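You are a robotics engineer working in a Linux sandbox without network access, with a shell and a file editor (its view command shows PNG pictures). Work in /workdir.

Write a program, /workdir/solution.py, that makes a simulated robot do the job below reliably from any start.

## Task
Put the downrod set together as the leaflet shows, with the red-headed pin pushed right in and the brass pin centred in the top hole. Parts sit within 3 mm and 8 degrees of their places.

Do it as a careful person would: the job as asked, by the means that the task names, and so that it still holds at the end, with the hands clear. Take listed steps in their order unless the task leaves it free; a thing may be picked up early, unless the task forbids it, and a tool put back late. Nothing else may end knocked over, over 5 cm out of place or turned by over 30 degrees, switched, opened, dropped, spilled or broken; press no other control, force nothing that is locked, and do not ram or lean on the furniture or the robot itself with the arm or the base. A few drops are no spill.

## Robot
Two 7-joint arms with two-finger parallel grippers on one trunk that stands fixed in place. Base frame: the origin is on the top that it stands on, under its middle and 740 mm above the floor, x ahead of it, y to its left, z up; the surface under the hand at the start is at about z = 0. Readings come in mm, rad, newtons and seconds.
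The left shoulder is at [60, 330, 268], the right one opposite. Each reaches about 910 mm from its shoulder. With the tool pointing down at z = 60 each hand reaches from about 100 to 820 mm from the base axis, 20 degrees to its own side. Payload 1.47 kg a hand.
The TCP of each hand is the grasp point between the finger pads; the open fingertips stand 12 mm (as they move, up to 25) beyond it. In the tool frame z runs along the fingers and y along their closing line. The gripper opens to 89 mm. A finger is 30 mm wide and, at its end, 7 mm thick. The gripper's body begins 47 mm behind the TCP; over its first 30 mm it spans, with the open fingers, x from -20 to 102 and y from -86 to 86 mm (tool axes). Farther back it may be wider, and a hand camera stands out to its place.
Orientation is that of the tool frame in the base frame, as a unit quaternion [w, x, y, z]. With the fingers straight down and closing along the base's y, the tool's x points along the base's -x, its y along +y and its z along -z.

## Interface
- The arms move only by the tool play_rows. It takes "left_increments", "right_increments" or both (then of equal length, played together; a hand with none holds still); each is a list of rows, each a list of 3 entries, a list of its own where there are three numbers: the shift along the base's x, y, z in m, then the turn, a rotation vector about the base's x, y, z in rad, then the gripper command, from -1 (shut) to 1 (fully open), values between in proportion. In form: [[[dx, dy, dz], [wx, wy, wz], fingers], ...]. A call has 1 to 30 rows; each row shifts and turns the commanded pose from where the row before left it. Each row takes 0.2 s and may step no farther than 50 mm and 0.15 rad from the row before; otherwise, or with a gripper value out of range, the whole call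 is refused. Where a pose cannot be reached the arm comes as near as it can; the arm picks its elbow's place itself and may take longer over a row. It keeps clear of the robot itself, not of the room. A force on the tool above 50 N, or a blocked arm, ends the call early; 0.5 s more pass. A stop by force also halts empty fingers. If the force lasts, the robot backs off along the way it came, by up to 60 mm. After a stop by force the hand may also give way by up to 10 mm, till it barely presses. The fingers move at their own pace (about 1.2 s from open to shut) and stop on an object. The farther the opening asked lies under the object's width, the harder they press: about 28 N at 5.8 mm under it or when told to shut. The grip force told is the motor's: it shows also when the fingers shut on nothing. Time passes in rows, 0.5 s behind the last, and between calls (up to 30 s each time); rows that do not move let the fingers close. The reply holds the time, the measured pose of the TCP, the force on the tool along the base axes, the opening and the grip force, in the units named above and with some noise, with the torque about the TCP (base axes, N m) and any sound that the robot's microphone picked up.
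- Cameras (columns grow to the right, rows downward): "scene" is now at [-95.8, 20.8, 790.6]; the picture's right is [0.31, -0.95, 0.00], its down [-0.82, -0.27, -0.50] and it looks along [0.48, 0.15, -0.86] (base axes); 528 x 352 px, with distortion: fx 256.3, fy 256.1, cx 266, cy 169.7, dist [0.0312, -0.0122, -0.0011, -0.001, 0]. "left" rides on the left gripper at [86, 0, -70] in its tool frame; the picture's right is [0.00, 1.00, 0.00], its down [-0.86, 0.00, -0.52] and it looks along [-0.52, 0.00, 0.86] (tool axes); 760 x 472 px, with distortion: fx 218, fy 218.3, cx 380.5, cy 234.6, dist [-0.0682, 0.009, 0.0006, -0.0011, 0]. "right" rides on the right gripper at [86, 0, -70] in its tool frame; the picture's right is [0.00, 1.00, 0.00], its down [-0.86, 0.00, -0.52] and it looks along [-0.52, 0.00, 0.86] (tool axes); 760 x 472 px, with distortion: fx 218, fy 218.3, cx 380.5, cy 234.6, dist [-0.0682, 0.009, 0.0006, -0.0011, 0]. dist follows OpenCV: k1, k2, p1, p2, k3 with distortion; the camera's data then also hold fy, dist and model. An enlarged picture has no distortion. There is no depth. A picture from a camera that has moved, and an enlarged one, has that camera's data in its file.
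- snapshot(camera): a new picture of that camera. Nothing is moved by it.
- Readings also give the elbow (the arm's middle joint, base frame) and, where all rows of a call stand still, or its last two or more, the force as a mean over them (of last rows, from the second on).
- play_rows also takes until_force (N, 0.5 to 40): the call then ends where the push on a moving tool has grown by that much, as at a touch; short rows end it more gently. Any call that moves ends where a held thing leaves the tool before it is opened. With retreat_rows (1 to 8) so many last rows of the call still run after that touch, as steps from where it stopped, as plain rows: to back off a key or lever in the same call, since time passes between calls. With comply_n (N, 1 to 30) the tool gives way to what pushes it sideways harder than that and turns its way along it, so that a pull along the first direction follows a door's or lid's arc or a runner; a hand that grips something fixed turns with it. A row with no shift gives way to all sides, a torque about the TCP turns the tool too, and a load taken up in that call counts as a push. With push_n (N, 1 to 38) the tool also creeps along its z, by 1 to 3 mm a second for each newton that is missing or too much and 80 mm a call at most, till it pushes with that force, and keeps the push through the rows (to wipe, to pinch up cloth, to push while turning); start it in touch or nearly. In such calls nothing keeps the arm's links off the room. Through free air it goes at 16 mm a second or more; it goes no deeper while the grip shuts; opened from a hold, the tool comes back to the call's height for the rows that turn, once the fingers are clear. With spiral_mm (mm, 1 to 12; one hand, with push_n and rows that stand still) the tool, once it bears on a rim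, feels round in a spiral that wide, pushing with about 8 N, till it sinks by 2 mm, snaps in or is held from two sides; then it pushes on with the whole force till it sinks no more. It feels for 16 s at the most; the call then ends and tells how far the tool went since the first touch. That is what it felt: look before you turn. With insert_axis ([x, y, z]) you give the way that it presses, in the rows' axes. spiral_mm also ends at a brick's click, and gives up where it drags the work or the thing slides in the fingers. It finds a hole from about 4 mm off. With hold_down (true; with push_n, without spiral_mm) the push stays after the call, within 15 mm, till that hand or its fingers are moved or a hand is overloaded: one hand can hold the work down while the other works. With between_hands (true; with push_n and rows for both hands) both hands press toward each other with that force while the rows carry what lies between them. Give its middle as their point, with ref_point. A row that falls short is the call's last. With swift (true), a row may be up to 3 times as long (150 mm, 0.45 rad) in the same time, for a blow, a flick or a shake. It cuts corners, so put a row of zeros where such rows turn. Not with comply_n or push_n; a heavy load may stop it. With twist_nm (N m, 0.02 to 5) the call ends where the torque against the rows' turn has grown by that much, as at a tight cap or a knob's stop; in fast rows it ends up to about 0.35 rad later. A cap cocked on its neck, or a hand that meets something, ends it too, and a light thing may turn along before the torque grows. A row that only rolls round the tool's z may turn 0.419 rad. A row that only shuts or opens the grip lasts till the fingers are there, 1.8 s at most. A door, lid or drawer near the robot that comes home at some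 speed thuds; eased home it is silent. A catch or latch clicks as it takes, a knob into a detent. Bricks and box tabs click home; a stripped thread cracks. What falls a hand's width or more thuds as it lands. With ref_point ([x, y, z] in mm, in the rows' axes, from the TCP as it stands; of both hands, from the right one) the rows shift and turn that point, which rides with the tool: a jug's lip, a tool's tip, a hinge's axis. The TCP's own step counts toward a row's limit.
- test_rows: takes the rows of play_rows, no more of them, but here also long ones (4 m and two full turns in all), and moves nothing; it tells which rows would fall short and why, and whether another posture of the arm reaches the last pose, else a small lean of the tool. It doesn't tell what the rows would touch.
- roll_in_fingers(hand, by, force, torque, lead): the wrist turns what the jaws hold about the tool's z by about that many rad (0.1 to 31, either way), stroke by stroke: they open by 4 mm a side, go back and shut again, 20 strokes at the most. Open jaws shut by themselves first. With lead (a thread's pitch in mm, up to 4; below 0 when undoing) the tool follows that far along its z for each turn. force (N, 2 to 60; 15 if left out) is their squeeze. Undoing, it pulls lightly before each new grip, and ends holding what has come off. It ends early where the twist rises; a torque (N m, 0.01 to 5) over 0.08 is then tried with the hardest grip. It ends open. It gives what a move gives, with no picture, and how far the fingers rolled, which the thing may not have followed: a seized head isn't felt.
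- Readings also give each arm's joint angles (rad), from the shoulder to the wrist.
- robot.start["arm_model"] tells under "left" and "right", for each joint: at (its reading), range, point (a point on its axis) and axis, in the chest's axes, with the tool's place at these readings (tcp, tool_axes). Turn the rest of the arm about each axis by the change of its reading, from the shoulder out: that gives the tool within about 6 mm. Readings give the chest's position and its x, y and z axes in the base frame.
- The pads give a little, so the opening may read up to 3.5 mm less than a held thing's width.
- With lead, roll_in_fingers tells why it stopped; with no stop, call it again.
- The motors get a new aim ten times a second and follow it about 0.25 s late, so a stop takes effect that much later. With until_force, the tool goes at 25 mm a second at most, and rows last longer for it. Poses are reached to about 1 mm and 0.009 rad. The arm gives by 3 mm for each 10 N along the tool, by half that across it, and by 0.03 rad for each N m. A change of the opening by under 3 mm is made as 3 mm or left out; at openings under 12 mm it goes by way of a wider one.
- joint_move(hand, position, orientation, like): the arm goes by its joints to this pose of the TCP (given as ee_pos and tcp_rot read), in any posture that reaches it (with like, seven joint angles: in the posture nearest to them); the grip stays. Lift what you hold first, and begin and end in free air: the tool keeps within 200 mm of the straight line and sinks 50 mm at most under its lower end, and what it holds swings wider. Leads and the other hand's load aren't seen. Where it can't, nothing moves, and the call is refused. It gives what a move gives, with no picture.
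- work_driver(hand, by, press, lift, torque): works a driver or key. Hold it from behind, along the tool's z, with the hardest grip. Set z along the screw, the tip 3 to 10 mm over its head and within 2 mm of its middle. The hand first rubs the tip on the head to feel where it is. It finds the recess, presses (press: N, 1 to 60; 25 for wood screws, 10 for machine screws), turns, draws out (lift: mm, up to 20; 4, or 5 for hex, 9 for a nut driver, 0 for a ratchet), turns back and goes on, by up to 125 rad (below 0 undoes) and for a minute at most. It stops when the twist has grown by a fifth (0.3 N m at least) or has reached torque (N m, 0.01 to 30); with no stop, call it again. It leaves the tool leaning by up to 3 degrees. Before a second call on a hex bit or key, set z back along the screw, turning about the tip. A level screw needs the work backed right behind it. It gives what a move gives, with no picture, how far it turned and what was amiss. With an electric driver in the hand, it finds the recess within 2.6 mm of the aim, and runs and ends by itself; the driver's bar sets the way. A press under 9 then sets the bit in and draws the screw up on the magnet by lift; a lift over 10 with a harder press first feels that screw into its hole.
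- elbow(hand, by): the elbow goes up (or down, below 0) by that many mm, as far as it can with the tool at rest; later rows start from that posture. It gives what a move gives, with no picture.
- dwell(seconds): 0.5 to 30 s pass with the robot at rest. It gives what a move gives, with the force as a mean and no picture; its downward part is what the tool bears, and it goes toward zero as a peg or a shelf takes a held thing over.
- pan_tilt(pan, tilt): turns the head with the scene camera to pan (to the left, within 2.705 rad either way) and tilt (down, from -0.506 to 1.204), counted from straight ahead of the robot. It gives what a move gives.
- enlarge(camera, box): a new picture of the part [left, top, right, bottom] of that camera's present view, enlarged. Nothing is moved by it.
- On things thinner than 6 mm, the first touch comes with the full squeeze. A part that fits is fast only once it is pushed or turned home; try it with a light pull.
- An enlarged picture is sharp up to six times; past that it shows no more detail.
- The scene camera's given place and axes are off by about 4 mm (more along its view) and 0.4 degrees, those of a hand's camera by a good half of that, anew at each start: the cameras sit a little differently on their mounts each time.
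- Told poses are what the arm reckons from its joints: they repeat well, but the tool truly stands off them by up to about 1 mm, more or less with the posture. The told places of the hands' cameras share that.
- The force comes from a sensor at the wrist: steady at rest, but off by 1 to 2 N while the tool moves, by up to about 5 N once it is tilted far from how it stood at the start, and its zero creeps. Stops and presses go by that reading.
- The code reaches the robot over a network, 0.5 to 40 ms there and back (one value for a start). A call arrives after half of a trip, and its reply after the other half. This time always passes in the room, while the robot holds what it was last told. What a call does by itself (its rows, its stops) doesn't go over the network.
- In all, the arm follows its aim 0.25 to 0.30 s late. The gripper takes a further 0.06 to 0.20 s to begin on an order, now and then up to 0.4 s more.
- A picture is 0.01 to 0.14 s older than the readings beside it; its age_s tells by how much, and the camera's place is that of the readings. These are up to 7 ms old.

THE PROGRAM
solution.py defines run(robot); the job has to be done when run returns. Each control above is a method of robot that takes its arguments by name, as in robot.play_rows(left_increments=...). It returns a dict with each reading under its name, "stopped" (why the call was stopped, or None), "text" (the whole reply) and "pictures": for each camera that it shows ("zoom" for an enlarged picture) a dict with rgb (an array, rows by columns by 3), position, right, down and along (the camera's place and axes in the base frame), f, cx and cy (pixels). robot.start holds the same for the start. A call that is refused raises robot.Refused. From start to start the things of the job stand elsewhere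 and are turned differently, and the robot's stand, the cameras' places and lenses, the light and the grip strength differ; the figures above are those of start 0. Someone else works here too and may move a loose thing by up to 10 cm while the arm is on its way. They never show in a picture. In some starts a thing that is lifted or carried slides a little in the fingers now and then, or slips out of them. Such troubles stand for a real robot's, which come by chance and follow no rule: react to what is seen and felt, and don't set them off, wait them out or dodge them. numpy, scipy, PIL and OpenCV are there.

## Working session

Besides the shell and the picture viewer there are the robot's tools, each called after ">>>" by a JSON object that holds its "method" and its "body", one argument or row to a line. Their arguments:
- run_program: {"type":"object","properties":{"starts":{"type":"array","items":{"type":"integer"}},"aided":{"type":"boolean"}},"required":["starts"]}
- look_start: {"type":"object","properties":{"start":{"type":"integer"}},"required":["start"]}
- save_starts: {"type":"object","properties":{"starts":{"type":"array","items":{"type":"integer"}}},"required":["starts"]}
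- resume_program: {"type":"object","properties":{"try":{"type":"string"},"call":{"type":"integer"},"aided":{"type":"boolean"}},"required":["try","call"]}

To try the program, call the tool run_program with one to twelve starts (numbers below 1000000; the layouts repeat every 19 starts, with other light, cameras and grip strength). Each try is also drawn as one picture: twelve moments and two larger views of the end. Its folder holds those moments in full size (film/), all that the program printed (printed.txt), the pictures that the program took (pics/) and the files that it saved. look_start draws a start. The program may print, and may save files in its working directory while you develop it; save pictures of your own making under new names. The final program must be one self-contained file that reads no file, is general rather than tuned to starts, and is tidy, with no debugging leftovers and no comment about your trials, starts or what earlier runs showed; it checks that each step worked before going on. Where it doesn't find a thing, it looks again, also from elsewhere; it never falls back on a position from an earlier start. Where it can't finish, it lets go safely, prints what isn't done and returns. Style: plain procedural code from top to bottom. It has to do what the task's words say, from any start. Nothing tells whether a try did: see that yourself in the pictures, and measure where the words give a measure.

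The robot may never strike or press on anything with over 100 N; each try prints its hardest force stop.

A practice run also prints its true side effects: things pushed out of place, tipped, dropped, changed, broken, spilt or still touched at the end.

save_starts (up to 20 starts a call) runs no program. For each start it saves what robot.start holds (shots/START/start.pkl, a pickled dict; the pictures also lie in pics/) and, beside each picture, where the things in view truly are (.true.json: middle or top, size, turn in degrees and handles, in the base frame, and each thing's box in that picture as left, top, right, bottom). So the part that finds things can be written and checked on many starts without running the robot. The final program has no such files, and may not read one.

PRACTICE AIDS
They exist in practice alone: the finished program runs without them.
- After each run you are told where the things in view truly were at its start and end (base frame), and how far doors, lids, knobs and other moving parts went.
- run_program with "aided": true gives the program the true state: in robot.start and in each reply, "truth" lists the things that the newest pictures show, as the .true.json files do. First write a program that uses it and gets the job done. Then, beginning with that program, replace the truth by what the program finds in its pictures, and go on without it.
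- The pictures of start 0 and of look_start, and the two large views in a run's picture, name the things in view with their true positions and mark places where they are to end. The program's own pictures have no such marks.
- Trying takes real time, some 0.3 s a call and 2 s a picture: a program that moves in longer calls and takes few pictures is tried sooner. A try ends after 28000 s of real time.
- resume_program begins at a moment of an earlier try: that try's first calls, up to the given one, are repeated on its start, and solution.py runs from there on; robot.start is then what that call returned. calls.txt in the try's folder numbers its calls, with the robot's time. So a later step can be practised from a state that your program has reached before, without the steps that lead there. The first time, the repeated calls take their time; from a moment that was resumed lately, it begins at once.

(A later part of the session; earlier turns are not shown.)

```bash
cd /workdir && cat src/d_robot.py
```

```text
# ---------------------------------------------------------------- the robot and what it knows

SIDE = dict(left=1, right=-1)
SHOULDER = dict(left=np.array([60.0, 330.0, 0.0]), right=np.array([60.0, -330.0, 0.0]))
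CAMERA_AT = np.array([85.7, 0.0, -70.4])
CAMERA_AXES = turn([0, -0.5434, 0]) @ turn(UP * np.pi / 2)
WRIST = 247.0     # how far the wrist is behind the TCP
STEP = 30.0       # how far a hand travels in one row

now = {}          # the newest readings
aim = {}          # hand -> the pose it was last told
jaws = {}         # hand -> the opening it was last told
cameras = {}      # hand -> its camera's lens and the corrections to its place
held = {}         # hand -> (name, pose in the tool frame) of what it holds
holds = {}        # hand -> the width of its grip, and whether its load can be fitted directly from it
way_out = {}      # hand -> the pose to back off to when its work at close quarters is over
parked = set()    # the hands that are out of the way
baulked = set()   # the hands that could not bring the pin now at hand to its hole
botched = []      # the grasps that have failed since the last one that held
barred = []       # (hand, pose) for each pose that an arm has failed to get to
parts = {}        # name -> pose of each part that has been found and is not held
measured = set()  # the parts whose pose comes from a close look
lost = {}         # name -> where a part was last, which may now lie any way round
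fitted = []       # the parts that are in their place
world = {}        # where the leaflet, the rod's holder and the pin rest are


def fingertip(gap):
    """How far the fingertips stand beyond the TCP at this opening."""
    return np.interp(gap, [20, 45, 67, 89], [25.3, 23.3, 19.3, 12.0])


def tool_axes(yaw, pitch=0.0, roll=0.0):
    """Fingers down, the camera on the side given by yaw; pitch lowers the camera's side."""
    return turn(UP * yaw) @ turn([0, pitch, 0]) @ turn([roll, 0, 0]) @ np.diag([1.0, -1.0, -1.0])


def yaw_of(axes):
    return bearing(np.cross(UP, axes[:, 1]) + axes[:, 0])


def pose_of(hand):
    w, x, y, z = now[hand + "_tcp_rot"]
    return np.array(now[hand + "_ee_pos"], float), Rotation.from_quat([x, y, z, w]).as_matrix()


def gap_of(hand):
    """The opening that the fingers have or are on their way to."""
    return holds[hand]["width"] if hand in held else jaws[hand]


def other(hand):
    return "left" if hand == "right" else "right"


def forget(name):
    """Notes that a part is not where it was thought to be."""
    lost[name] = middle_of(name, parts.pop(name))
    measured.discard(name)
    if name in fitted:
        fitted.remove(name)


# ---------------------------------------------------------------- keeping clear

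def crust(*spans, gap):
    """Points on the faces of a box."""
    points = block(*spans, gap=gap)
    return points[((points == points.min(0)) | (points == points.max(0))).any(1)]


@functools.cache
def hand_points(gap):
    """Points on the hand, its camera and its wrist, in the tool frame."""
    tip, half = fingertip(gap), gap / 2
    finger = np.vstack([crust((-15, 15), (half, half + 7), (tip - 11, tip), gap=5),
                        crust((-15, 15), (half, half + 13), (tip - 30, tip - 11), gap=9),
                        crust((-15, 15), (half, half + 24), (tip - 50, tip - 30), gap=12),
                        crust((-15, 15), (half, 52 + 0.38 * gap), (-90, tip - 52), gap=14)])
    points = [finger, finger * [1, -1, 1],
              crust((-24, 24), (-54, 54), (-80, -47), gap=12), crust((-33, 33), (-54, 54), (-150, -95), gap=16),
              crust((-58, -30), (-17, 17), (-118, -80), gap=14), crust((72, 110), (-22, 22), (-97, -65), gap=12),
              crust((37, 80), (-18, 18), (-122, -92), gap=15)]
    return np.vstack(points + [circle(50, z, 12) for z in (-160, -200, -240, -280)])


def laden_points(hand):
    """Points on the hand as it is now and on its load."""
    return np.vstack([hand_points(gap_of(hand))] + ([skin_of(*held[hand])] if hand in held else []))


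def obstacles_but(*without):
    """What stands on the table, as upright rounded boxes: x, y, yaw, half length and width, rounding, top."""
    rows = [(0, 0, 0, 0, 0, 42, 800)]
    for x, y, _ in SHOULDER.values():
        rows += [(x, y, 0, 0, 0, 66, 16), (x, y, 0, 0, 0, 52, 330)]
    for name, pose in parts.items():
        if name not in without:
            rows += boxes_of(name, pose)
    if "holder" in world:
        rows += [(*world["holder"][:2], 0, 0, 0, 20, 30), (*world["holder"][:2], 0, 0, 0, 42, 5)]
    if "rest" in world:
        origin, axes = world["rest"]
        rows += [(*(origin + axes @ [x, y, 0])[:2], bearing(axes[:, 0]), length, width, 0, top)
                 for x, y, length, width, top in REST_BLOCKS]
    return np.array(rows, float)


def boxes_of(name, pose):
    axis = pose[1][:, 2]
    if abs(axis[2]) < 0.98:
        frame = turn(UP * bearing(axis))
        points = skin_of(name, pose) @ frame
        low, high = points.min(0), points.max(0)
        return [(*(frame @ (low + high) / 2)[:2], bearing(axis), *(high - low)[:2] / 2, 0, high[2])]
    radius, z = SHAPES[name]["profile"].T
    middle, z = middle_of(name, pose), pose[0][2] + axis[2] * z
    shoulder = z[radius > 0.8 * radius.max()].max()
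    neck = radius[z >= min(shoulder + 1, z.max())].max()
    return [(*middle[:2], 0, 0, 0, radius.max(), shoulder), (*middle[:2], 0, 0, 0, neck, z.max())]


def box_gaps(points, obstacles):
    x, y, yaw, length, width, rounding, top = obstacles.T
    dx, dy = points[:, :1] - x, points[:, 1:2] - y
    u = np.abs(dx * np.cos(yaw) + dy * np.sin(yaw)) - length
    v = np.abs(dy * np.cos(yaw) - dx * np.sin(yaw)) - width
    out = np.hypot(np.maximum(u, 0), np.maximum(v, 0)) + np.minimum(np.maximum(u, v), 0) - rounding
    over = points[:, 2:] - top
    return np.hypot(np.maximum(out, 0), np.maximum(over, 0)) + np.minimum(np.maximum(out, over), 0)


def wall_gap(points):
    """How far the points are from the wall that stands close behind the leaflet."""
    return LEAFLET_DEPTH - (points - world["leaflet"][0]) @ world["leaflet"][1][:, 0]


def leaflet_gap(points):
    """How far the points are from the leaflet and from the wall, less a margin for each."""
    deep, along, high = ((points - world["leaflet"][0]) @ world["leaflet"][1]).T
    board = np.maximum.reduce([high * np.cos(LEAFLET_SLOPE) - deep * np.sin(LEAFLET_SLOPE), -deep,
                               np.abs(along) - LEAFLET_WIDTH / 2, high - LEAFLET_FACE * np.sin(LEAFLET_SLOPE)])
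    return np.minimum(board - 12, wall_gap(points) - 48)


def clearance(poses, points, obstacles):
    """The least room, up to 30 mm, that these points of the tool frame have in any of the poses."""
    least = 30.0
    for origin, axes in poses:
        placed = origin + points @ axes.T
        low, high = placed.min(0), placed.max(0)
        aside = np.maximum(low[:2] - obstacles[:, :2], obstacles[:, :2] - high[:2]).max(1)
        near = obstacles[(aside < obstacles[:, 3:6].sum(1) + 30) & (obstacles[:, 6] > low[2] - 30)]
        least = min(least, leaflet_gap(placed).min(), box_gaps(placed, near).min(initial=30),
                    low[2] if low[2] < -0.5 else 30)
    return least


def room_for(hand, poses, *without):
    """The clearance of the hand as it is now, with its load, from all but the named parts."""
    return clearance(poses, laden_points(hand), obstacles_but(*without))


def twist_of(hand, pose):
    """How far the camera's side is turned from the side that faces away from the shoulder."""
    return wrap(yaw_of(pose[1]) - bearing(pose[0] - SHOULDER[hand]))


def outward(hand, pose):
    """How much the fingers point away from the hand's shoulder, from -1 to 1."""
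    return pose[1][:, 2] @ unit(flat(pose[0] - SHOULDER[hand]))


def wrist_room(hand, poses):
    """The least room of the forearm's end, which stands out beside the tool's axis.

    It comes low where the tool leans, and may swing right under the axis if the fingers point outward."""
    ends = []
    for origin, axes in [pose for pose in poses if pose[1][2, 2] > -0.96]:
        along = axes[:, 2]
        side = flat(-along if outward(hand, (origin, axes)) > 0.2 else SHOULDER[hand] - origin + WRIST * along)
        ends.append(origin - WRIST * along + align(-UP, along) @ unit(side) * 76)
    if not ends:
        return np.inf
    ends = np.array(ends)
    return min(ends[:, 2].min(), leaflet_gap(ends).min(), box_gaps(ends, obstacles_but()).min()) - 55


def elbow_room(hand, wrist, lean, twist):
    """The elbow's room from the wall. It may swing out sideways the more, the more the tool leans and twists."""
    swivel = min(0.4 + lean + 0.8 * max(twist - 1.6, 0), np.pi / 2)
    out = 275 * np.sin(swivel) * heading(bearing(wrist - SHOULDER[hand]) + np.pi / 2)
    return wall_gap((wrist + SHOULDER[hand]) / 2 + np.array([out, -out])).min() - 75


def roomy(hand, pose):
    """A place near the pose's where the hand, raised high, is well in reach and clear of the robot itself."""
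    place, rival = flat(pose[0]), SHOULDER[other(hand)]
    limits = [(SHOULDER[hand], 210, 600), (np.zeros(3), 200, np.inf), (rival, 240, np.inf),
              (rival - 105 * flat(pose[1][:, 0]), 175, np.inf)]
    for centre, least, most in limits * 4:
        distance = max(apart(place, centre), 1.0)
        if not least <= distance <= most:
            place = centre + (place - centre) * min(max(distance, least), most) / distance
    return place


def strain(hand, pose):
    """A cost for how awkward a pose is for the arm; infinite where it is hopeless."""
    wrist = pose[0] - WRIST * pose[1][:, 2]
    stretch = apart(wrist, SHOULDER[hand])
    twist = abs(twist_of(hand, pose))
    lean = np.arccos(np.clip(-pose[1][2, 2], -1, 1))
    if (twist > 2.6 or not 140 < stretch < 725 or apart(wrist, SHOULDER[other(hand)]) < 145
            or outward(hand, pose) > 0.65 or wrist_room(hand, [pose]) < 10
            or elbow_room(hand, wrist, lean, twist) < 10):
        return np.inf
    return (np.interp(stretch, [140, 170, 240, 450, 725], [90, 14, 0, 0, 8]) + 0.8 * twist + 8 * max(twist - 2, 0)
            + 0.2 * apart(roomy(hand, pose), pose[0]) + 10 * max(outward(hand, pose), 0)
            + 100 * sum(arm == hand and unlike(pose, place) < 70 for arm, place in barred))


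# ---------------------------------------------------------------- moving

def straight(start, goal, step=STEP):
    spin = turn_between(start[1], goal[1])
    count = int(np.ceil(max(np.linalg.norm(goal[0] - start[0]) / step, np.linalg.norm(spin) / 0.13, 1e-3)))
    return [(start[0] + s * (goal[0] - start[0]), turn(s * spin) @ start[1]) for s in np.arange(1, count + 1) / count]


def swing(hand, start, goal):
    """A path round the shoulder that never turns the camera towards it, where the wrist's range ends."""
    ends, leans = [], []
    for origin, axes in (start, goal):
        azimuth = bearing(origin - SHOULDER[hand])
        ends.append([apart(origin, SHOULDER[hand]), azimuth, origin[2], azimuth + wrap(yaw_of(axes) - azimuth)])
        leans.append(turn(-UP * yaw_of(axes)) @ axes)
    change, spin = np.subtract(ends[1], ends[0]), turn_between(*leans)
    length = np.linalg.norm(change[:3] * [1, max(ends[0][0], ends[1][0]), 1])
    count = int(np.ceil(max(length / STEP, np.hypot(change[3], np.linalg.norm(spin)) / 0.13, 1e-3)))
    path = []
    for s in np.arange(1, count + 1) / count:
        radius, azimuth, z, yaw = ends[0] + s * change
        path.append((SHOULDER[hand] + radius * heading(azimuth) + z * UP, turn(UP * yaw) @ turn(s * spin) @ leans[0]))
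    return path


def ascent(hand, end, height, shares):
    """A path from an end of a route up to the height. Between these shares of its rise it draws to a roomy place."""
    origin, axes = end
    top = max(height, origin[2])
    first, second = np.interp(shares, [0, 1], [np.clip(90, origin[2], top), top])
    place, path = roomy(hand, end), [end]
    for corner in (flat(origin) + first * UP, place + second * UP, place + top * UP):
        if np.linalg.norm(corner - path[-1][0]) > 0.01:
            path += straight(path[-1], (corner, axes))
    return path


def routes(hand, goal):
    """Clear ways to the goal: straight if it is near, then the lowest of each kind that goes up, across and down."""
    start = aim[hand]
    points, obstacles = laden_points(hand), obstacles_but()
    at_ends = min(18, clearance([start, goal], points, obstacles) - 0.5)
    if np.linalg.norm(goal[0] - start[0]) < 120 and np.linalg.norm(turn_between(start[1], goal[1])) < 0.3:
        if clearance(straight(start, goal, 10), points, obstacles) >= max(at_ends, 1):
            yield straight(start, goal)
    lowest = 62 - min((points @ axes[2]).min() for axes in (start[1], goal[1]))
    heights = np.arange(max(lowest, min(start[0][2], goal[0][2])), 420, 25)
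    margins = (28, 14, at_ends) if hand in held else (14, at_ends)
    cramped = any(apart(roomy(hand, end), end[0]) > 1 for end in (start, goal))
    for shares in ((0, 1), (0, 0.2), (1, 1)) if cramped else ((1, 1),):
        for across, height in itertools.product(margins, heights):
            up, down = [ascent(hand, end, height, shares) for end in (start, goal)]
            over = swing(hand, up[-1], down[-1])
            between = [((a[0] + b[0]) / 2, a[1]) for a, b in zip(over, over[1:])]
            if (clearance(up + down, points, obstacles) >= min(at_ends, max(at_ends - 4, 1))
                    and clearance(over + between, points, obstacles) >= across
                    and wrist_room(hand, up + over + down) >= min(20, wrist_room(hand, [start, goal]) - 3)):
                yield up[1:] + over + down[-2::-1]
                break


def rows_for(hand, path):
    command = float(np.clip(jaws[hand] / 44.5 - 1, -1, 1))
    return [[((b[0] - a[0]) / 1000).tolist(), turn_between(a[1], b[1]).tolist(), command]
            for a, b in zip([aim[hand]] + path, path)]


def reachable(robot, hand, path):
    picked = [path[k] for k in np.unique(np.linspace(len(path) - 1, 0, min(len(path), 30)).round().astype(int))]
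    try:
        reply = robot.test_rows(**{hand + "_increments": rows_for(hand, picked)})
    except robot.Refused:
        return False
    return not reply.get(hand + " hand would fall short")


def play(robot, hand, path, **options):
    """Follows the path and comes to rest. False if a touch that was asked for ended it."""
    parked.discard(hand)
    path = path + path[-1:] * 2
    rows = rows_for(hand, path)
    for first in range(0, len(rows), 30):
        now.update(robot.play_rows(**{hand + "_increments": rows[first:first + 30]}, **options))
        stop = now["stopped"] or ""
        origin, axes = aim[hand] = pose_of(hand)
        if hand in held and ("left the tool" in stop or now[hand + "_grip_width"] < gap_of(hand) - 3):
            jaws[hand] = gap_of(hand) + 12
            name, seat = held.pop(hand)
            lost[name] = middle_of(name, compose(aim[hand], seat))
            raise Setback(f"the {TITLES[name]} slipped out of the fingers")
        if "as was asked" in stop:
            return False
        due, slack = path[:first + 30][-1], 1 if first + 30 >= len(rows) else 4
        off, askew = origin - due[0], turn_between(due[1], axes)
        if stop or np.linalg.norm(off) > 4 * slack or np.linalg.norm(askew) > 0.04 * slack:
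            barred.append((hand, path[-1]))
            if np.linalg.norm(now[hand + "_force"]) > 8:
                way_out.setdefault(hand, shifted(aim[hand], 20 * UP))
            raise Setback(stop or f"the {hand} arm fell short of its pose")
    aim[hand] = due[0] + 0.3 * off, turn(0.3 * askew) @ due[1]
    return True


def move(robot, hand, goal, step=STEP):
    play(robot, hand, straight(aim[hand], goal, step))


def feel(robot, hand, goal, force=5.0, step=5.0):
    """Moves gently to the goal. False if something was touched on the way."""
    return play(robot, hand, straight(aim[hand], goal, step), until_force=force)


def grip(robot, hand, gap):
    jaws[hand] = gap
    play(robot, hand, [aim[hand]] * 2)
    return now[hand + "_grip_width"]


def back_off(robot, hand):
    move(robot, hand, way_out.pop(hand), step=15)


def travel(robot, hand, goal, then=()):
    """Travels to the goal if a way is clear and the poses after it can be reached as well.

    On a long way the elbow drifts down, so it is raised again."""
    for path in routes(hand, goal):
        if reachable(robot, hand, path + list(then)):
            play(robot, hand, path)
            if abs(np.sin(now[hand + "_joint angles"][2])) > 0.35:
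                now.update(robot.elbow(hand=hand, by=300))
            return True
    return False


def go(robot, hand, goal, then=()):
    """Travels to a place of work, once the other hand is out of the way."""
    if strain(hand, goal) == np.inf or room_for(hand, [goal]) < 2:
        return False
    park(robot, other(hand))
    return travel(robot, hand, goal, then)


def unwind(robot, hand):
    """Brings an empty arm whose shoulder or wrist has turned over back to its plain posture."""
    q = now[hand + "_joint angles"]
    if min(np.cos(q[2]), np.cos(q[4])) > 0 or hand in held:
        return
    twist = float(np.clip(twist_of(hand, aim[hand]), -2, 2))
    for inward, radius in ((0.85, 440), (0.85, 360), (0.3, 360), (-0.4, 360)):
        azimuth = -SIDE[hand] * inward
        goal = SHOULDER[hand] + radius * heading(azimuth) + 380 * UP, tool_axes(azimuth + twist)
        if wall_gap(goal[0]) > 250 and room_for(hand, [goal]) >= 30 and travel(robot, hand, goal):
            q = now[hand + "_joint angles"]
            like = [inward, float(q[1] * np.cos(q[2])), 0.0, q[3], 0.0, abs(q[5]), SIDE[hand] * twist]
            now.update(robot.joint_move(hand=hand, position=now[hand + "_ee_pos"], orientation=now[hand + "_tcp_rot"],
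                                        like=like))
            aim[hand] = pose_of(hand)
            return


def park(robot, hand):
    """Takes the hand as far to its own side as the wall allows, or at least high up."""
    if hand in parked:
        return
    if hand not in held:
        jaws[hand] = 20.0
    unwind(robot, hand)
    goals = []
    for azimuth, radius in ((35, 380), (55, 300), (35, 280), (15, 250), (0, 220), (-15, 215), (-30, 215), (-45, 215)):
        azimuth = SIDE[hand] * np.radians(azimuth)
        goals.append((SHOULDER[hand] + radius * heading(azimuth) + 340 * UP, tool_axes(azimuth + SIDE[hand] * 2.0)))
    for goal in goals + [(roomy(hand, aim[hand]) + 340 * UP, aim[hand][1])]:
        if room_for(hand, [goal]) > 5 and travel(robot, hand, goal):
            break
    parked.add(hand)


# ---------------------------------------------------------------- looking

def plain_view(picture):
    axes = np.column_stack([picture[key] for key in ("right", "down", "along")])
    return dict(rgb=picture["rgb"], f=picture["f"], cx=picture["cx"], cy=picture["cy"],
                dist=picture.get("dist", (0, 0)), eye=np.array(picture["position"], float),
                axes=Rotation.from_matrix(axes).as_matrix())


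def mounted(view, mount):
    """The view with its camera placed on the tool by the mount's corrections."""
    view["eye"], view["axes"] = compose(view["tool"], (CAMERA_AT + mount[:3], turn(mount[3:]) @ CAMERA_AXES))
    return view


def hand_view(hand, picture):
    view, camera = plain_view(picture), cameras[hand]
    axes = turn(camera["tilt"]) @ view["axes"] @ CAMERA_AXES.T
    view.update(tool=(view["eye"] + camera["shift"] - axes @ CAMERA_AT, axes), gap=now[hand + "_grip_width"],
                screens={name: parts[name] for name in fitted})
    if hand in held:
        view["screens"][held[hand][0]] = compose(view["tool"], held[hand][1])
    return mounted(view, camera["mount"])


def zoom(robot, hand, point, radius):
    """An enlarged picture of what lies within radius of the point."""
    lens = mounted(dict(cameras[hand]["lens"], tool=pose_of(hand)), cameras[hand]["mount"])
    size = np.array(lens["rgb"].shape[1::-1], float)
    middle = project(lens, point)
    extent = np.abs(project(lens, point + circle(radius, 0, 8) @ lens["axes"].T) - middle).max(0)
    half = size * np.clip((extent / size).max(), 1 / 12, 0.499)
    middle = np.clip(middle, half, size - half)
    return robot.enlarge(camera=hand, box=[*(middle - half).tolist(), *(middle + half).tolist()])["pictures"]["zoom"]


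def look(robot, hand, point, radius):
    return hand_view(hand, zoom(robot, hand, point, radius))


def calibrate(robot, hand):
    """Finds how the hand's camera sits on the tool, from views of the coupling on all sides that it can reach."""
    spot, camera = parts["coupling"][0], cameras[hand]
    pictures, tools = [], []
    for side, height in ((1, 260), (1, 80), (0, 150), (-1, 80), (-1, 260)):
        options = [(flat(spot) + UP * (height + more), tool_axes(bearing(spot - SHOULDER[hand]) + side * twist))
                   for twist in (1.5, 1.1, 0.7) for more in (0, 40, 90)]
        if any(go(robot, hand, pose) for pose in options[:9 if side else 3]):
            pictures.append(zoom(robot, hand, spot + 18 * UP, 52))
            tools.append(pose_of(hand))
    if len(pictures) < 4:
        return False
    camera["tilt"] += np.mean([turn_between(hand_view(hand, p)["tool"][1], t[1]) for p, t in zip(pictures, tools)], 0)
    camera["shift"] += np.mean([t[0] - hand_view(hand, p)["tool"][0] for p, t in zip(pictures, tools)], 0)
    views = [hand_view(hand, picture) for picture in pictures]
    spread = np.array([3, 3, 3, 0.008, 0.008, 0.008, 8, 8, 0.5, 0.1])
    start = np.array([0, 0, 0, 0, 0, 0, spot[0], spot[1], 0, bearing(parts["coupling"][1][:, 0])])
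    x = np.concatenate([camera["mount"], start[6:]])

    def coupling(x):
        return x[6:9], turn(UP * x[9])

    def errors(x):
        return np.hstack([0.2 * misfit(pairs, mounted(view, x[:6]), coupling(x)) for pairs, view in zip(found, views)]
                         + [(x - start) / spread])

    for reach in (14, 4, 1, 0):
        found = [match("coupling", mounted(view, x[:6]), coupling(x), reach) for view in views]
        x = least_squares(errors, x, loss="soft_l1", x_scale=spread, max_nfev=20).x
    scores = [match("coupling", mounted(view, x[:6]), coupling(x), 0)["score"] for view in views]
    if min(scores) < 0.3:
        forget("coupling")
        raise Setback("the coupling was not where it was expected")
    camera.update(mount=x[:6], known=True)
    parts["coupling"] = quartered(views, coupling(x))
    return True
```

```bash
cd /workdir && cat src/f_steps.py
```

```text
# ---------------------------------------------------------------- the steps of the leaflet

def begin(robot):
    """Draws both arms in, finds the leaflet and then the parts."""
    for store in (now, aim, jaws, cameras, held, holds, way_out, parked, baulked, botched, barred,
                  parts, measured, lost, fitted, world):
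        store.clear()
    now.update(robot.start)
    for hand in SIDE:
        aim[hand], jaws[hand] = pose_of(hand), 20.0
        cameras[hand] = dict(lens=plain_view(robot.start["pictures"][hand]), known=False,
                             tilt=np.zeros(3), shift=np.zeros(3), mount=np.zeros(6))
    for hand, side in SIDE.items():
        origin, axes = aim[hand]
        untwist = turn(-UP * side * now[hand + "_joint angles"][6] / 3)
        move(robot, hand, (flat(origin) + 360 * UP, untwist @ axes))
        azimuth = bearing(origin - SHOULDER[hand])
        drawn_in = SHOULDER[hand] + 220 * heading(azimuth) + 360 * UP, tool_axes(azimuth + 1.4 * side)
        play(robot, hand, swing(hand, aim[hand], drawn_in))
    sightings = []
    for pan in (0.0, 0.45, -0.45):
        robot.pan_tilt(pan=pan, tilt=0.9)
        picture = robot.enlarge(camera="scene", box=[66, 30, 462, 294])["pictures"]["zoom"]
        sightings.append(find_leaflet(plain_view(picture)))
        world["leaflet"], score = max(sightings, key=lambda found: found[1])
        if score > 0.6:
            break
    if score < 0.45:
        del world["leaflet"]
        raise Setback("cannot find the leaflet")
    for hand in SIDE:
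        park(robot, hand)


def tool_at(name, seat, hole, depth, side):
    """The tool's pose that holds a pin's tip this far past the middle of a hole, from one end and at one roll."""
    way = side[0] * hole[1]
    tip = hole[0] + depth * way + UP * PIN_HOLES[name]["aim"]
    return tool_for(seat, tool_axes(bearing(way), 0, side[1]), tip, -way)


def lanes(name, seat, hole):
    """The ways in which a hand can bring a pin to a hole, with their poses, their room and their cost.

    Only loose parts may stand in them."""
    wall, home, points = PIN_HOLES[name]["wall"], PIN_HOLES[name]["home"], hand_points(23 if name == "red" else 16)
    fixed, loose = obstacles_but(*parts), obstacles_but(name, "coupling", "rod", *fitted)
    found = []
    for side in itertools.product((1, -1), PIN_HOLES[name]["rolls"]):
        poses = [tool_at(name, seat, hole, depth, side) for depth in (-wall - PIN_HOLES[name]["lead"], -wall, home)]
        if clearance(poses, points, fixed) > 4:
            room = clearance(poses, points, loose)
            for hand in SIDE:
                cost = strain(hand, poses[0]) + 10 * abs(side[1]) + 20 - np.clip(room, 0, 20) + 25 * (room < 4)
                found.append(dict(hand=hand, side=side, poses=poses, points=points, room=room, cost=cost))
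    return [lane for lane in found if lane["cost"] < np.inf and reluctance(lane["hand"]) < 60]


def awkwardness(spot, angle):
    """A cost for building the set at this spot with its holes at this bearing: how well the pins can get in."""
    total = 0.0
    for name, hole in PIN_HOLES.items():
        ways = lanes(name, hole["hold"], (spot + hole["height"] * UP, heading(angle)))
        best = sorted(min([lane["cost"] for lane in ways if lane["hand"] == hand], default=np.inf) for hand in SIDE)
        total += best[0] + 0.4 * min(best[1], 80)
    return total


def set_coupling(robot):
    """Stands the coupling where both hands have room to work, and checks the cameras on it."""
    placer = fetch(robot, "coupling")
    put_down(robot, placer, awkwardness)
    if "coupling" not in parts:
        raise Setback("the coupling does not stand upright yet")
    seen = calibrate(robot, placer)
    if not (seen and cameras[other(placer)]["known"]):
        seen |= calibrate(robot, other(placer))
    if not seen:
        raise Setback("neither hand can get round the coupling")
    if awkwardness(flat(parts["coupling"][0]), bearing(parts["coupling"][1][:, 0])) == np.inf:
        raise Setback("the coupling does not stand with its cross hole where the hands can get at it")
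    measured.add("coupling")


def fit_rod(robot):
    """Stands the rod in the socket with its lower hole in line with the socket's."""
    if "coupling" not in measured:
        set_coupling(robot)
    hand = fetch(robot, "rod")
    if "coupling" not in measured:
        raise Setback("the coupling has been moved")

    def seats():
        """The tool's poses with the rod's foot on the socket's floor, for either way round."""
        socket, rod = parts["coupling"], compose(aim[hand], held[hand][1])
        angle = bearing(socket[1][:, 0]) - bearing(rod[1][:, 0])
        foot = flat(socket[0]) + SOCKET_FLOOR * UP
        return [tool_for(held[hand][1], turn(UP * (angle + half)) @ aim[hand][1], foot, UP) for half in (0, np.pi)]

    entry = SOCKET_TOP - SOCKET_FLOOR
    if not any(go(robot, hand, shifted(seat, UP * (entry + 32)), then=[seat])
               for seat in sorted(seats(), key=lambda pose: strain(hand, pose))):
        raise Setback("the rod cannot be brought over the coupling")
    measure_load(robot, hand)
    feel(robot, hand, shifted(min(seats(), key=lambda pose: unlike(pose, aim[hand])), UP * (entry + 12)), force=4)
    view = look(robot, hand, parts["coupling"][0] + 35 * UP, 48)
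    refit_coupling(view)
    measure_load(robot, hand, view)
    seat = min(seats(), key=lambda pose: unlike(pose, aim[hand]))
    way_out[hand] = shifted(seat, UP * (entry + 25))
    try:
        lower(robot, hand, seat, entry, 0.5)
        let_go(robot, hand, 20)
    finally:
        if hand not in held:
            parts["rod"] = flat(parts["coupling"][0]) + SOCKET_FLOOR * UP, parts["coupling"][1]
            fitted.extend(["coupling", "rod"])
    back_off(robot, hand)


def check_rod(robot):
    try:
        hand = measure_set(robot, 0.0)
        refit_coupling(look(robot, hand, parts["coupling"][0] + 15 * UP, 44))
        askew = wrap(2 * (bearing(parts["rod"][1][:, 0]) - bearing(parts["coupling"][1][:, 0]))) / 2
        if abs(askew) > 0.06 or abs(parts["rod"][0][2] - SOCKET_FLOOR) > 1.8:
            raise Setback(f"the rod's holes are {np.degrees(askew):.0f} degrees off, or it is not down")
    except Setback:
        fitted.clear()
        raise


def lower(robot, hand, seat, entry, short):
    """Lowers the load straight to short mm over the seat; it enters its mate entry mm over it."""
    for aside in [(0, 0), (1.2, 0), (-1.2, 0), (0, 1.2), (0, -1.2)]:
        line = shifted(seat, np.append(aside, 0))
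        feel(robot, hand, shifted(line, UP * (entry + 5)), force=4)
        if feel(robot, hand, shifted(line, UP * (entry - 8)), force=4, step=1.5):
            feel(robot, hand, shifted(seat, UP * short), force=5)
            if aim[hand][0][2] < seat[0][2] + short + 3:
                return
        move(robot, hand, shifted(aim[hand], UP * (seat[0][2] + entry + 5 - aim[hand][0][2])), step=10)
    raise Setback(f"the {TITLES[held[hand][0]]} would not go down")


def rod_top():
    return flat(parts["rod"][0]) + (SOCKET_FLOOR + ROD_LENGTH) * UP


def refit_coupling(view):
    """Measures the coupling again; what is fitted in it goes with it."""
    before = parts["coupling"]
    pose, score = fit("coupling", [view], before, [4, 4, 0.3, 0, 0, 0.05], 8)
    if score < 0.6 * USUAL_SCORE["coupling"]:
        measured.discard("coupling")
        raise Setback("the coupling is not where it was left")
    for name in fitted:
        parts[name] = shifted(parts[name], flat(pose[0] - before[0]))
    parts["coupling"] = pose


def refit_rod(view, twist):
    """Measures the rod's upper end again; the rest of the set goes with it."""
    before = rod_top() - ROD_LENGTH * UP, parts["rod"][1]
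    pose, score = fit("rod", [view], before, [4, 4, 0.5, 0.008, 0.008, twist], 10, pivot=ROD_LENGTH)
    if score < 0.55 * USUAL_SCORE["rod"]:
        raise Setback("the rod is not where it was left")
    foot = pose[0] + ROD_LENGTH * (pose[1][:, 2] - UP)
    for name in fitted:
        parts[name] = shifted(parts[name], flat(foot - before[0]))
    parts["rod"] = foot, turn(UP * bearing(pose[1][:, 0]))


def measure_set(robot, facing):
    """Looks down on the set, the camera turned by facing from the line of the holes; returns the hand used."""
    yaw = bearing(parts["rod"][1][:, 0]) + facing
    options = []
    for hand, half, more in itertools.product(SIDE, (0, np.pi), (0, 0.45, -0.45)):
        goal = rod_top() + 48 * UP, tool_axes(yaw + half + more)
        cost = strain(hand, goal) + 3 * reluctance(hand) + 20 * abs(more) + 0.02 * min(unlike(goal, aim[hand]), 300)
        options.append(dict(cost=cost, hand=hand, goal=goal, then=[], gap=max(jaws[hand], 50.0)))
    option = first_reached(robot, options)
    if option is None:
        raise Setback("no hand can get over the set")
    refit_rod(look(robot, option["hand"], rod_top() - 15 * UP, 34), 0 if facing else 0.08)
    return option["hand"]


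def thread(robot, name):
    """Slides a part down the rod as far as the hand can follow, and lets it go."""
    hand = fetch(robot, name)
    distance = max(SHAPES[below]["radius"] for below in fitted) + SHAPES[name]["radius"] + 5

    def seated(axes):
        return tool_for(held[hand][1], axes, flat(rod_top()) + SEATS[name] * UP, UP)

    def tight(tool):
        """Whether the opened hand would meet the rod or the part that was fitted last."""
        points, (origin, axes) = hand_points(gap_of(hand) + 12), relative(parts[fitted[-1]], tool)
        return (clearance([tool], points, np.array(boxes_of("rod", parts["rod"]))) < 4
                or gap_to(SHAPES[fitted[-1]], origin + points @ axes.T).min() < 1)

    def gap_over(seat):
        """How far over its seat the part has to be let go."""
        return max([0.7] + [z + 2 for z in range(0, 90, 2) if tight(shifted(seat, UP * z))])

    options = []
    for yaw in np.arange(12) * np.pi / 6:
        axes = turn(UP * (yaw - yaw_of(aim[hand][1]))) @ aim[hand][1]
        beside = tool_for(held[hand][1], axes, rod_top() + 25 * UP - distance * heading(yaw), UP)
        lowest = shifted(seated(axes), UP * gap_over(seated(axes)))
        room = clearance([lowest], hand_points(gap_of(hand) + 12), obstacles_but(*fitted))
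        options.append(dict(cost=strain(hand, lowest) + strain(hand, beside) - room if room > 2 else np.inf,
                            hand=hand, goal=beside, then=[shifted(lowest, 100 * UP), lowest]))
    if first_reached(robot, options) is None:
        raise Setback(f"the {TITLES[name]} cannot be brought over the rod")
    refit_rod(look(robot, hand, rod_top() - 15 * UP, 34), 0)
    measure_load(robot, hand)
    seat, entry = seated(aim[hand][1]), rod_top()[2] - SEATS[name]
    way_out[hand] = shifted(seat, UP * (entry + 25))
    try:
        move(robot, hand, way_out[hand], step=20)
        lower(robot, hand, seat, entry - dict(cover=32).get(name, 0), gap_over(seat))
        let_go(robot, hand)
        way_out[hand] = flat(seat[0]) + UP * (rod_top()[2] + 48), seat[1]
    finally:
        if hand not in held:
            parts[name] = flat(rod_top()) + SEATS[name] * UP, LEVEL
            fitted.append(name)
    back_off(robot, hand)


def check_seat(robot, name):
    """Looks, from more sides if need be, whether a part is down on its seat."""
    for facing in (0.0, np.pi / 2, np.pi / 4):
        view = sighting(robot, measure_set(robot, facing), name, 12)
        pose, score = fit(name, [view], parts[name], [1, 1, 5, 0.03, 0.03, 0], 8)
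        if score > 0.56 * USUAL_SCORE[name] and abs(pose[0][2] - SEATS[name]) < 2.5 and pose[1][2, 2] > np.cos(0.1):
            return
    forget(name)
    raise Setback(f"the {TITLES[name]} is not on its seat")


def hole_of(name):
    """The middle and the direction of a pin's hole."""
    origin, axes = parts["coupling" if name == "red" else "rod"]
    return flat(origin) + PIN_HOLES[name]["height"] * UP, axes[:, 0]


def refit_hole(robot, hand, name, way):
    """Looks at a pin's hole and the held pin together, and measures the hole again; returns the view."""
    pin = compose(pose_of(hand), held[hand][1])
    ends = pin[0] + SHAPES[name]["height"] * pin[1][:, 2], hole_of(name)[0] + (PIN_HOLES[name]["wall"] + 6) * way
    view = look(robot, hand, np.mean(ends, 0), max(apart(*ends) / 2, 46 if name == "red" else 38))
    if name == "red":
        refit_coupling(view)
    else:
        refit_rod(view, 0)
    return view


def steady_force(robot, hand, goal):
    """Makes a short move and returns the force at rest after it."""
    play(robot, hand, straight(aim[hand], goal) + [goal] * 2)
    return np.array(now[hand + "_mean force"], float)


def feed(robot, hand, name, way):
    """Feeds a pin in by short steps that give way to what pushes it aside; returns how deep its tip gets.

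    The set stands loose, so a pin that is stuck shows by pushing it along."""
    home = PIN_HOLES[name]["home"] + (0.5 if name == "red" else 0.0)

    def depth():
        return (compose(pose_of(hand), held[hand][1])[0] - hole_of(name)[0]) @ way

    free = steady_force(robot, hand, aim[hand])
    push, stalls = np.zeros(3), 0
    for _ in range(20):
        before = depth()
        for _ in range(3):
            aside = push - way * (way @ push)
            aside[2] -= np.clip(aside[2], 0, 0.6)
            aside *= np.linalg.norm(aside) > 0.45
            ahead = 0.0 if way @ push < -0.7 and aside.any() else np.clip(home - depth(), 0, 1.6)
            push = steady_force(robot, hand, shifted(aim[hand], ahead * way + np.clip(0.3 * aside, -0.6, 0.6))) - free
        refit_hole(robot, hand, name, way)
        stalls = stalls + 1 if depth() < before + 1.5 else 0
        if depth() > home - 0.7 or stalls >= (2 if depth() > home - 4 else 3):
            break
    return depth()


def fit_pin(robot, name):
    """Slides a pin into its hole, at least so far that it stays there."""
    wall, home = PIN_HOLES[name]["wall"], PIN_HOLES[name]["home"]
    ways = [lane for lane in lanes(name, PIN_HOLES[name]["hold"], hole_of(name)) if lane["hand"] not in baulked]
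    if not ways:
        baulked.clear()
        raise Setback(f"no hand can bring the {TITLES[name]} to its hole")
    best = min(ways, key=lambda lane: lane["cost"])
    if best["room"] < 4:
        for hand in list(held):
            put_down(robot, hand)
        make_room(robot, name, best["poses"], best["points"])
        raise Setback(f"a part stood in the way of the {TITLES[name]}")
    hand = fetch(robot, name, {lane["hand"] for lane in ways if lane["room"] >= 4})
    option = first_reached(robot, [dict(lane, goal=shifted(lane["poses"][0], 50 * UP * (name == "red")),
                                        then=lane["poses"])
                                   for lane in lanes(name, held[hand][1], hole_of(name))
                                   if lane["hand"] == hand and lane["room"] > 2
                                   and clearance(lane["poses"], lane["points"], obstacles_but()) > 0.2])
    if option is None:
        baulked.add(hand)
        raise Setback(f"the {hand} hand cannot bring the {TITLES[name]} to its hole")
    way, way_out[hand] = option["side"][0] * hole_of(name)[1], aim[hand]
    if not feel(robot, hand, option["poses"][0], force=4):
        raise Setback(f"something stands in the way of the {TITLES[name]}")
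    way_out[hand] = aim[hand]

    def tool(depth):
        return tool_at(name, held[hand][1], hole_of(name), depth, option["side"])

    for depth in (-wall - 8, -wall - 3):
        measure_load(robot, hand, refit_hole(robot, hand, name, way))
        move(robot, hand, tool(depth), step=8)
    try:
        if feed(robot, hand, name, way) < (-5 if name == "red" else 12):
            move(robot, hand, shifted(aim[hand], way * (way @ (tool(-wall - 8)[0] - aim[hand][0]))), step=2)
            refit_hole(robot, hand, name, way)
            raise Setback(f"the {TITLES[name]} would not go through its hole")
        let_go(robot, hand, 10)
        way_out[hand] = shifted(aim[hand], -22 * way)
    finally:
        if hand not in held:
            parts[name] = hole_of(name)[0] + home * way, axes_along(-way)
            fitted.append(name)
    back_off(robot, hand)
    baulked.clear()


def pin_offset(robot, name):
    """The hand that looked, how far a pin in its hole has yet to go, and the direction of its tip."""
    for facing in (np.pi / 2, np.pi / 2 + 0.6):
        hand = measure_set(robot, facing)
        view = look(robot, hand, hole_of(name)[0], 58 if name == "red" else 42)
        if name == "red":
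            refit_coupling(view)
            view["screens"]["coupling"] = parts["coupling"]
        (middle, axis), home = hole_of(name), PIN_HOLES[name]["home"]
        way = -axis * np.sign(axis @ parts[name][1][:, 2])
        frame = axes_along(-way)
        pose, score = max((fit(name, [view], (middle + (home - short) * way, frame), [0.3, 0.3, 2, 0.02, 0.04, 0], 1,
                               frame, pivot=home) for short in range(-6, 34, 3)),
                          key=lambda result: result[1])
        if score > 0.65 * USUAL_SCORE[name]:
            parts[name] = pose
            return hand, home - (pose[0] - middle) @ way, way
    forget(name)
    raise Setback(f"the {TITLES[name]} is not in its hole")


def check_pin(robot, name):
    """Measures how deep a pin is in, and pushes it with the edge of the shut fingers until it is right."""
    for _ in range(4):
        hand, short, way = pin_offset(robot, name)
        if short < 1.0 if name == "red" else abs(short) < 1.2:
            return
        middle, home = hole_of(name)[0], PIN_HOLES[name]["home"]
        way = way * np.sign(short)
        end = middle - way * (SHAPES[name]["height"] - home - (1.0 if name == "red" else 0.0))
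        options = []
        for half, roll in itertools.product((0, np.pi), (0.0, 0.6, -0.6)):
            axes = tool_axes(bearing(way) + half, 0, roll)
            pushed = end - 15 * way - axes @ [0, 3.5, fingertip(0) - 6], axes
            if clearance([pushed], hand_points(0), obstacles_but(name)) > 1:
                options.append(dict(cost=strain(hand, pushed) + 10 * abs(roll), hand=hand, gap=0.0,
                                    goal=shifted(pushed, -way * (abs(short) + 9)), then=[pushed]))
        option = first_reached(robot, options)
        if option is None:
            break
        way_out[hand] = aim[hand]
        feel(robot, hand, option["then"][0], force=6, step=1.5)
        back_off(robot, hand)
    raise Setback(f"the {TITLES[name]} is still {abs(short):.1f} mm from its place")


def retreat(robot):
    """Backs off after a setback, opening empty fingers first."""
    for hand in list(way_out):
        grip(robot, hand, jaws[hand])
        back_off(robot, hand)


def recover(robot, keep):
    """Backs off, looks round and finds what is lost. What is held is put down unless it is to be kept."""
    retreat(robot)
    for hand in set(SIDE) - parked:
        if go(robot, hand, (flat(aim[hand][0]) + UP * max(aim[hand][0][2], 280), aim[hand][1])):
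            scan(robot, hand)
    search(robot, set(lost))
    for hand in [] if keep else list(held):
        put_down(robot, hand)


def do_step(robot, name):
    if name == "coupling":
        search(robot, [*TITLES, "rest"])
        set_coupling(robot)
    elif name == "rod":
        if name not in fitted:
            fit_rod(robot)
        check_rod(robot)
    elif name in PINS:
        if name not in fitted:
            fit_pin(robot, name)
        check_pin(robot, name)
    else:
        if name not in fitted:
            thread(robot, name)
        check_seat(robot, name)


def finish(robot):
    """Lets go safely of whatever is still held and takes both hands away."""
    for attempt in range(3):
        try:
            retreat(robot)
            for hand in list(held) if attempt == 0 else []:
                put_down(robot, hand)
            for hand in list(held):
                feel(robot, hand, (flat(aim[hand][0]), aim[hand][1]))
                way_out[hand] = shifted(aim[hand], 60 * UP)
                let_go(robot, hand)
                back_off(robot, hand)
            for hand in SIDE:
                park(robot, hand)
            return
        except (Setback, robot.Refused) as setback:
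            print(setback)


def run(robot):
    to_do, failures = list(TITLES), 0
    try:
        begin(robot)
    except (Setback, robot.Refused) as setback:
        print(f"Nothing is done: {setback}")
        return
    while to_do and failures < 9:
        try:
            if failures:
                recover(robot, keep=failures % 3 != 2)
            do_step(robot, to_do[0])
            to_do, failures = to_do[1:], 0
        except (Setback, robot.Refused) as setback:
            print(f"{TITLES[to_do[0]]}: {setback}")
            failures += 4 if str(setback).startswith("cannot find") else 1
    finish(robot)
    print("Not done: " + ", ".join(TITLES[name] for name in to_do) if to_do else "The downrod set is together.")
```

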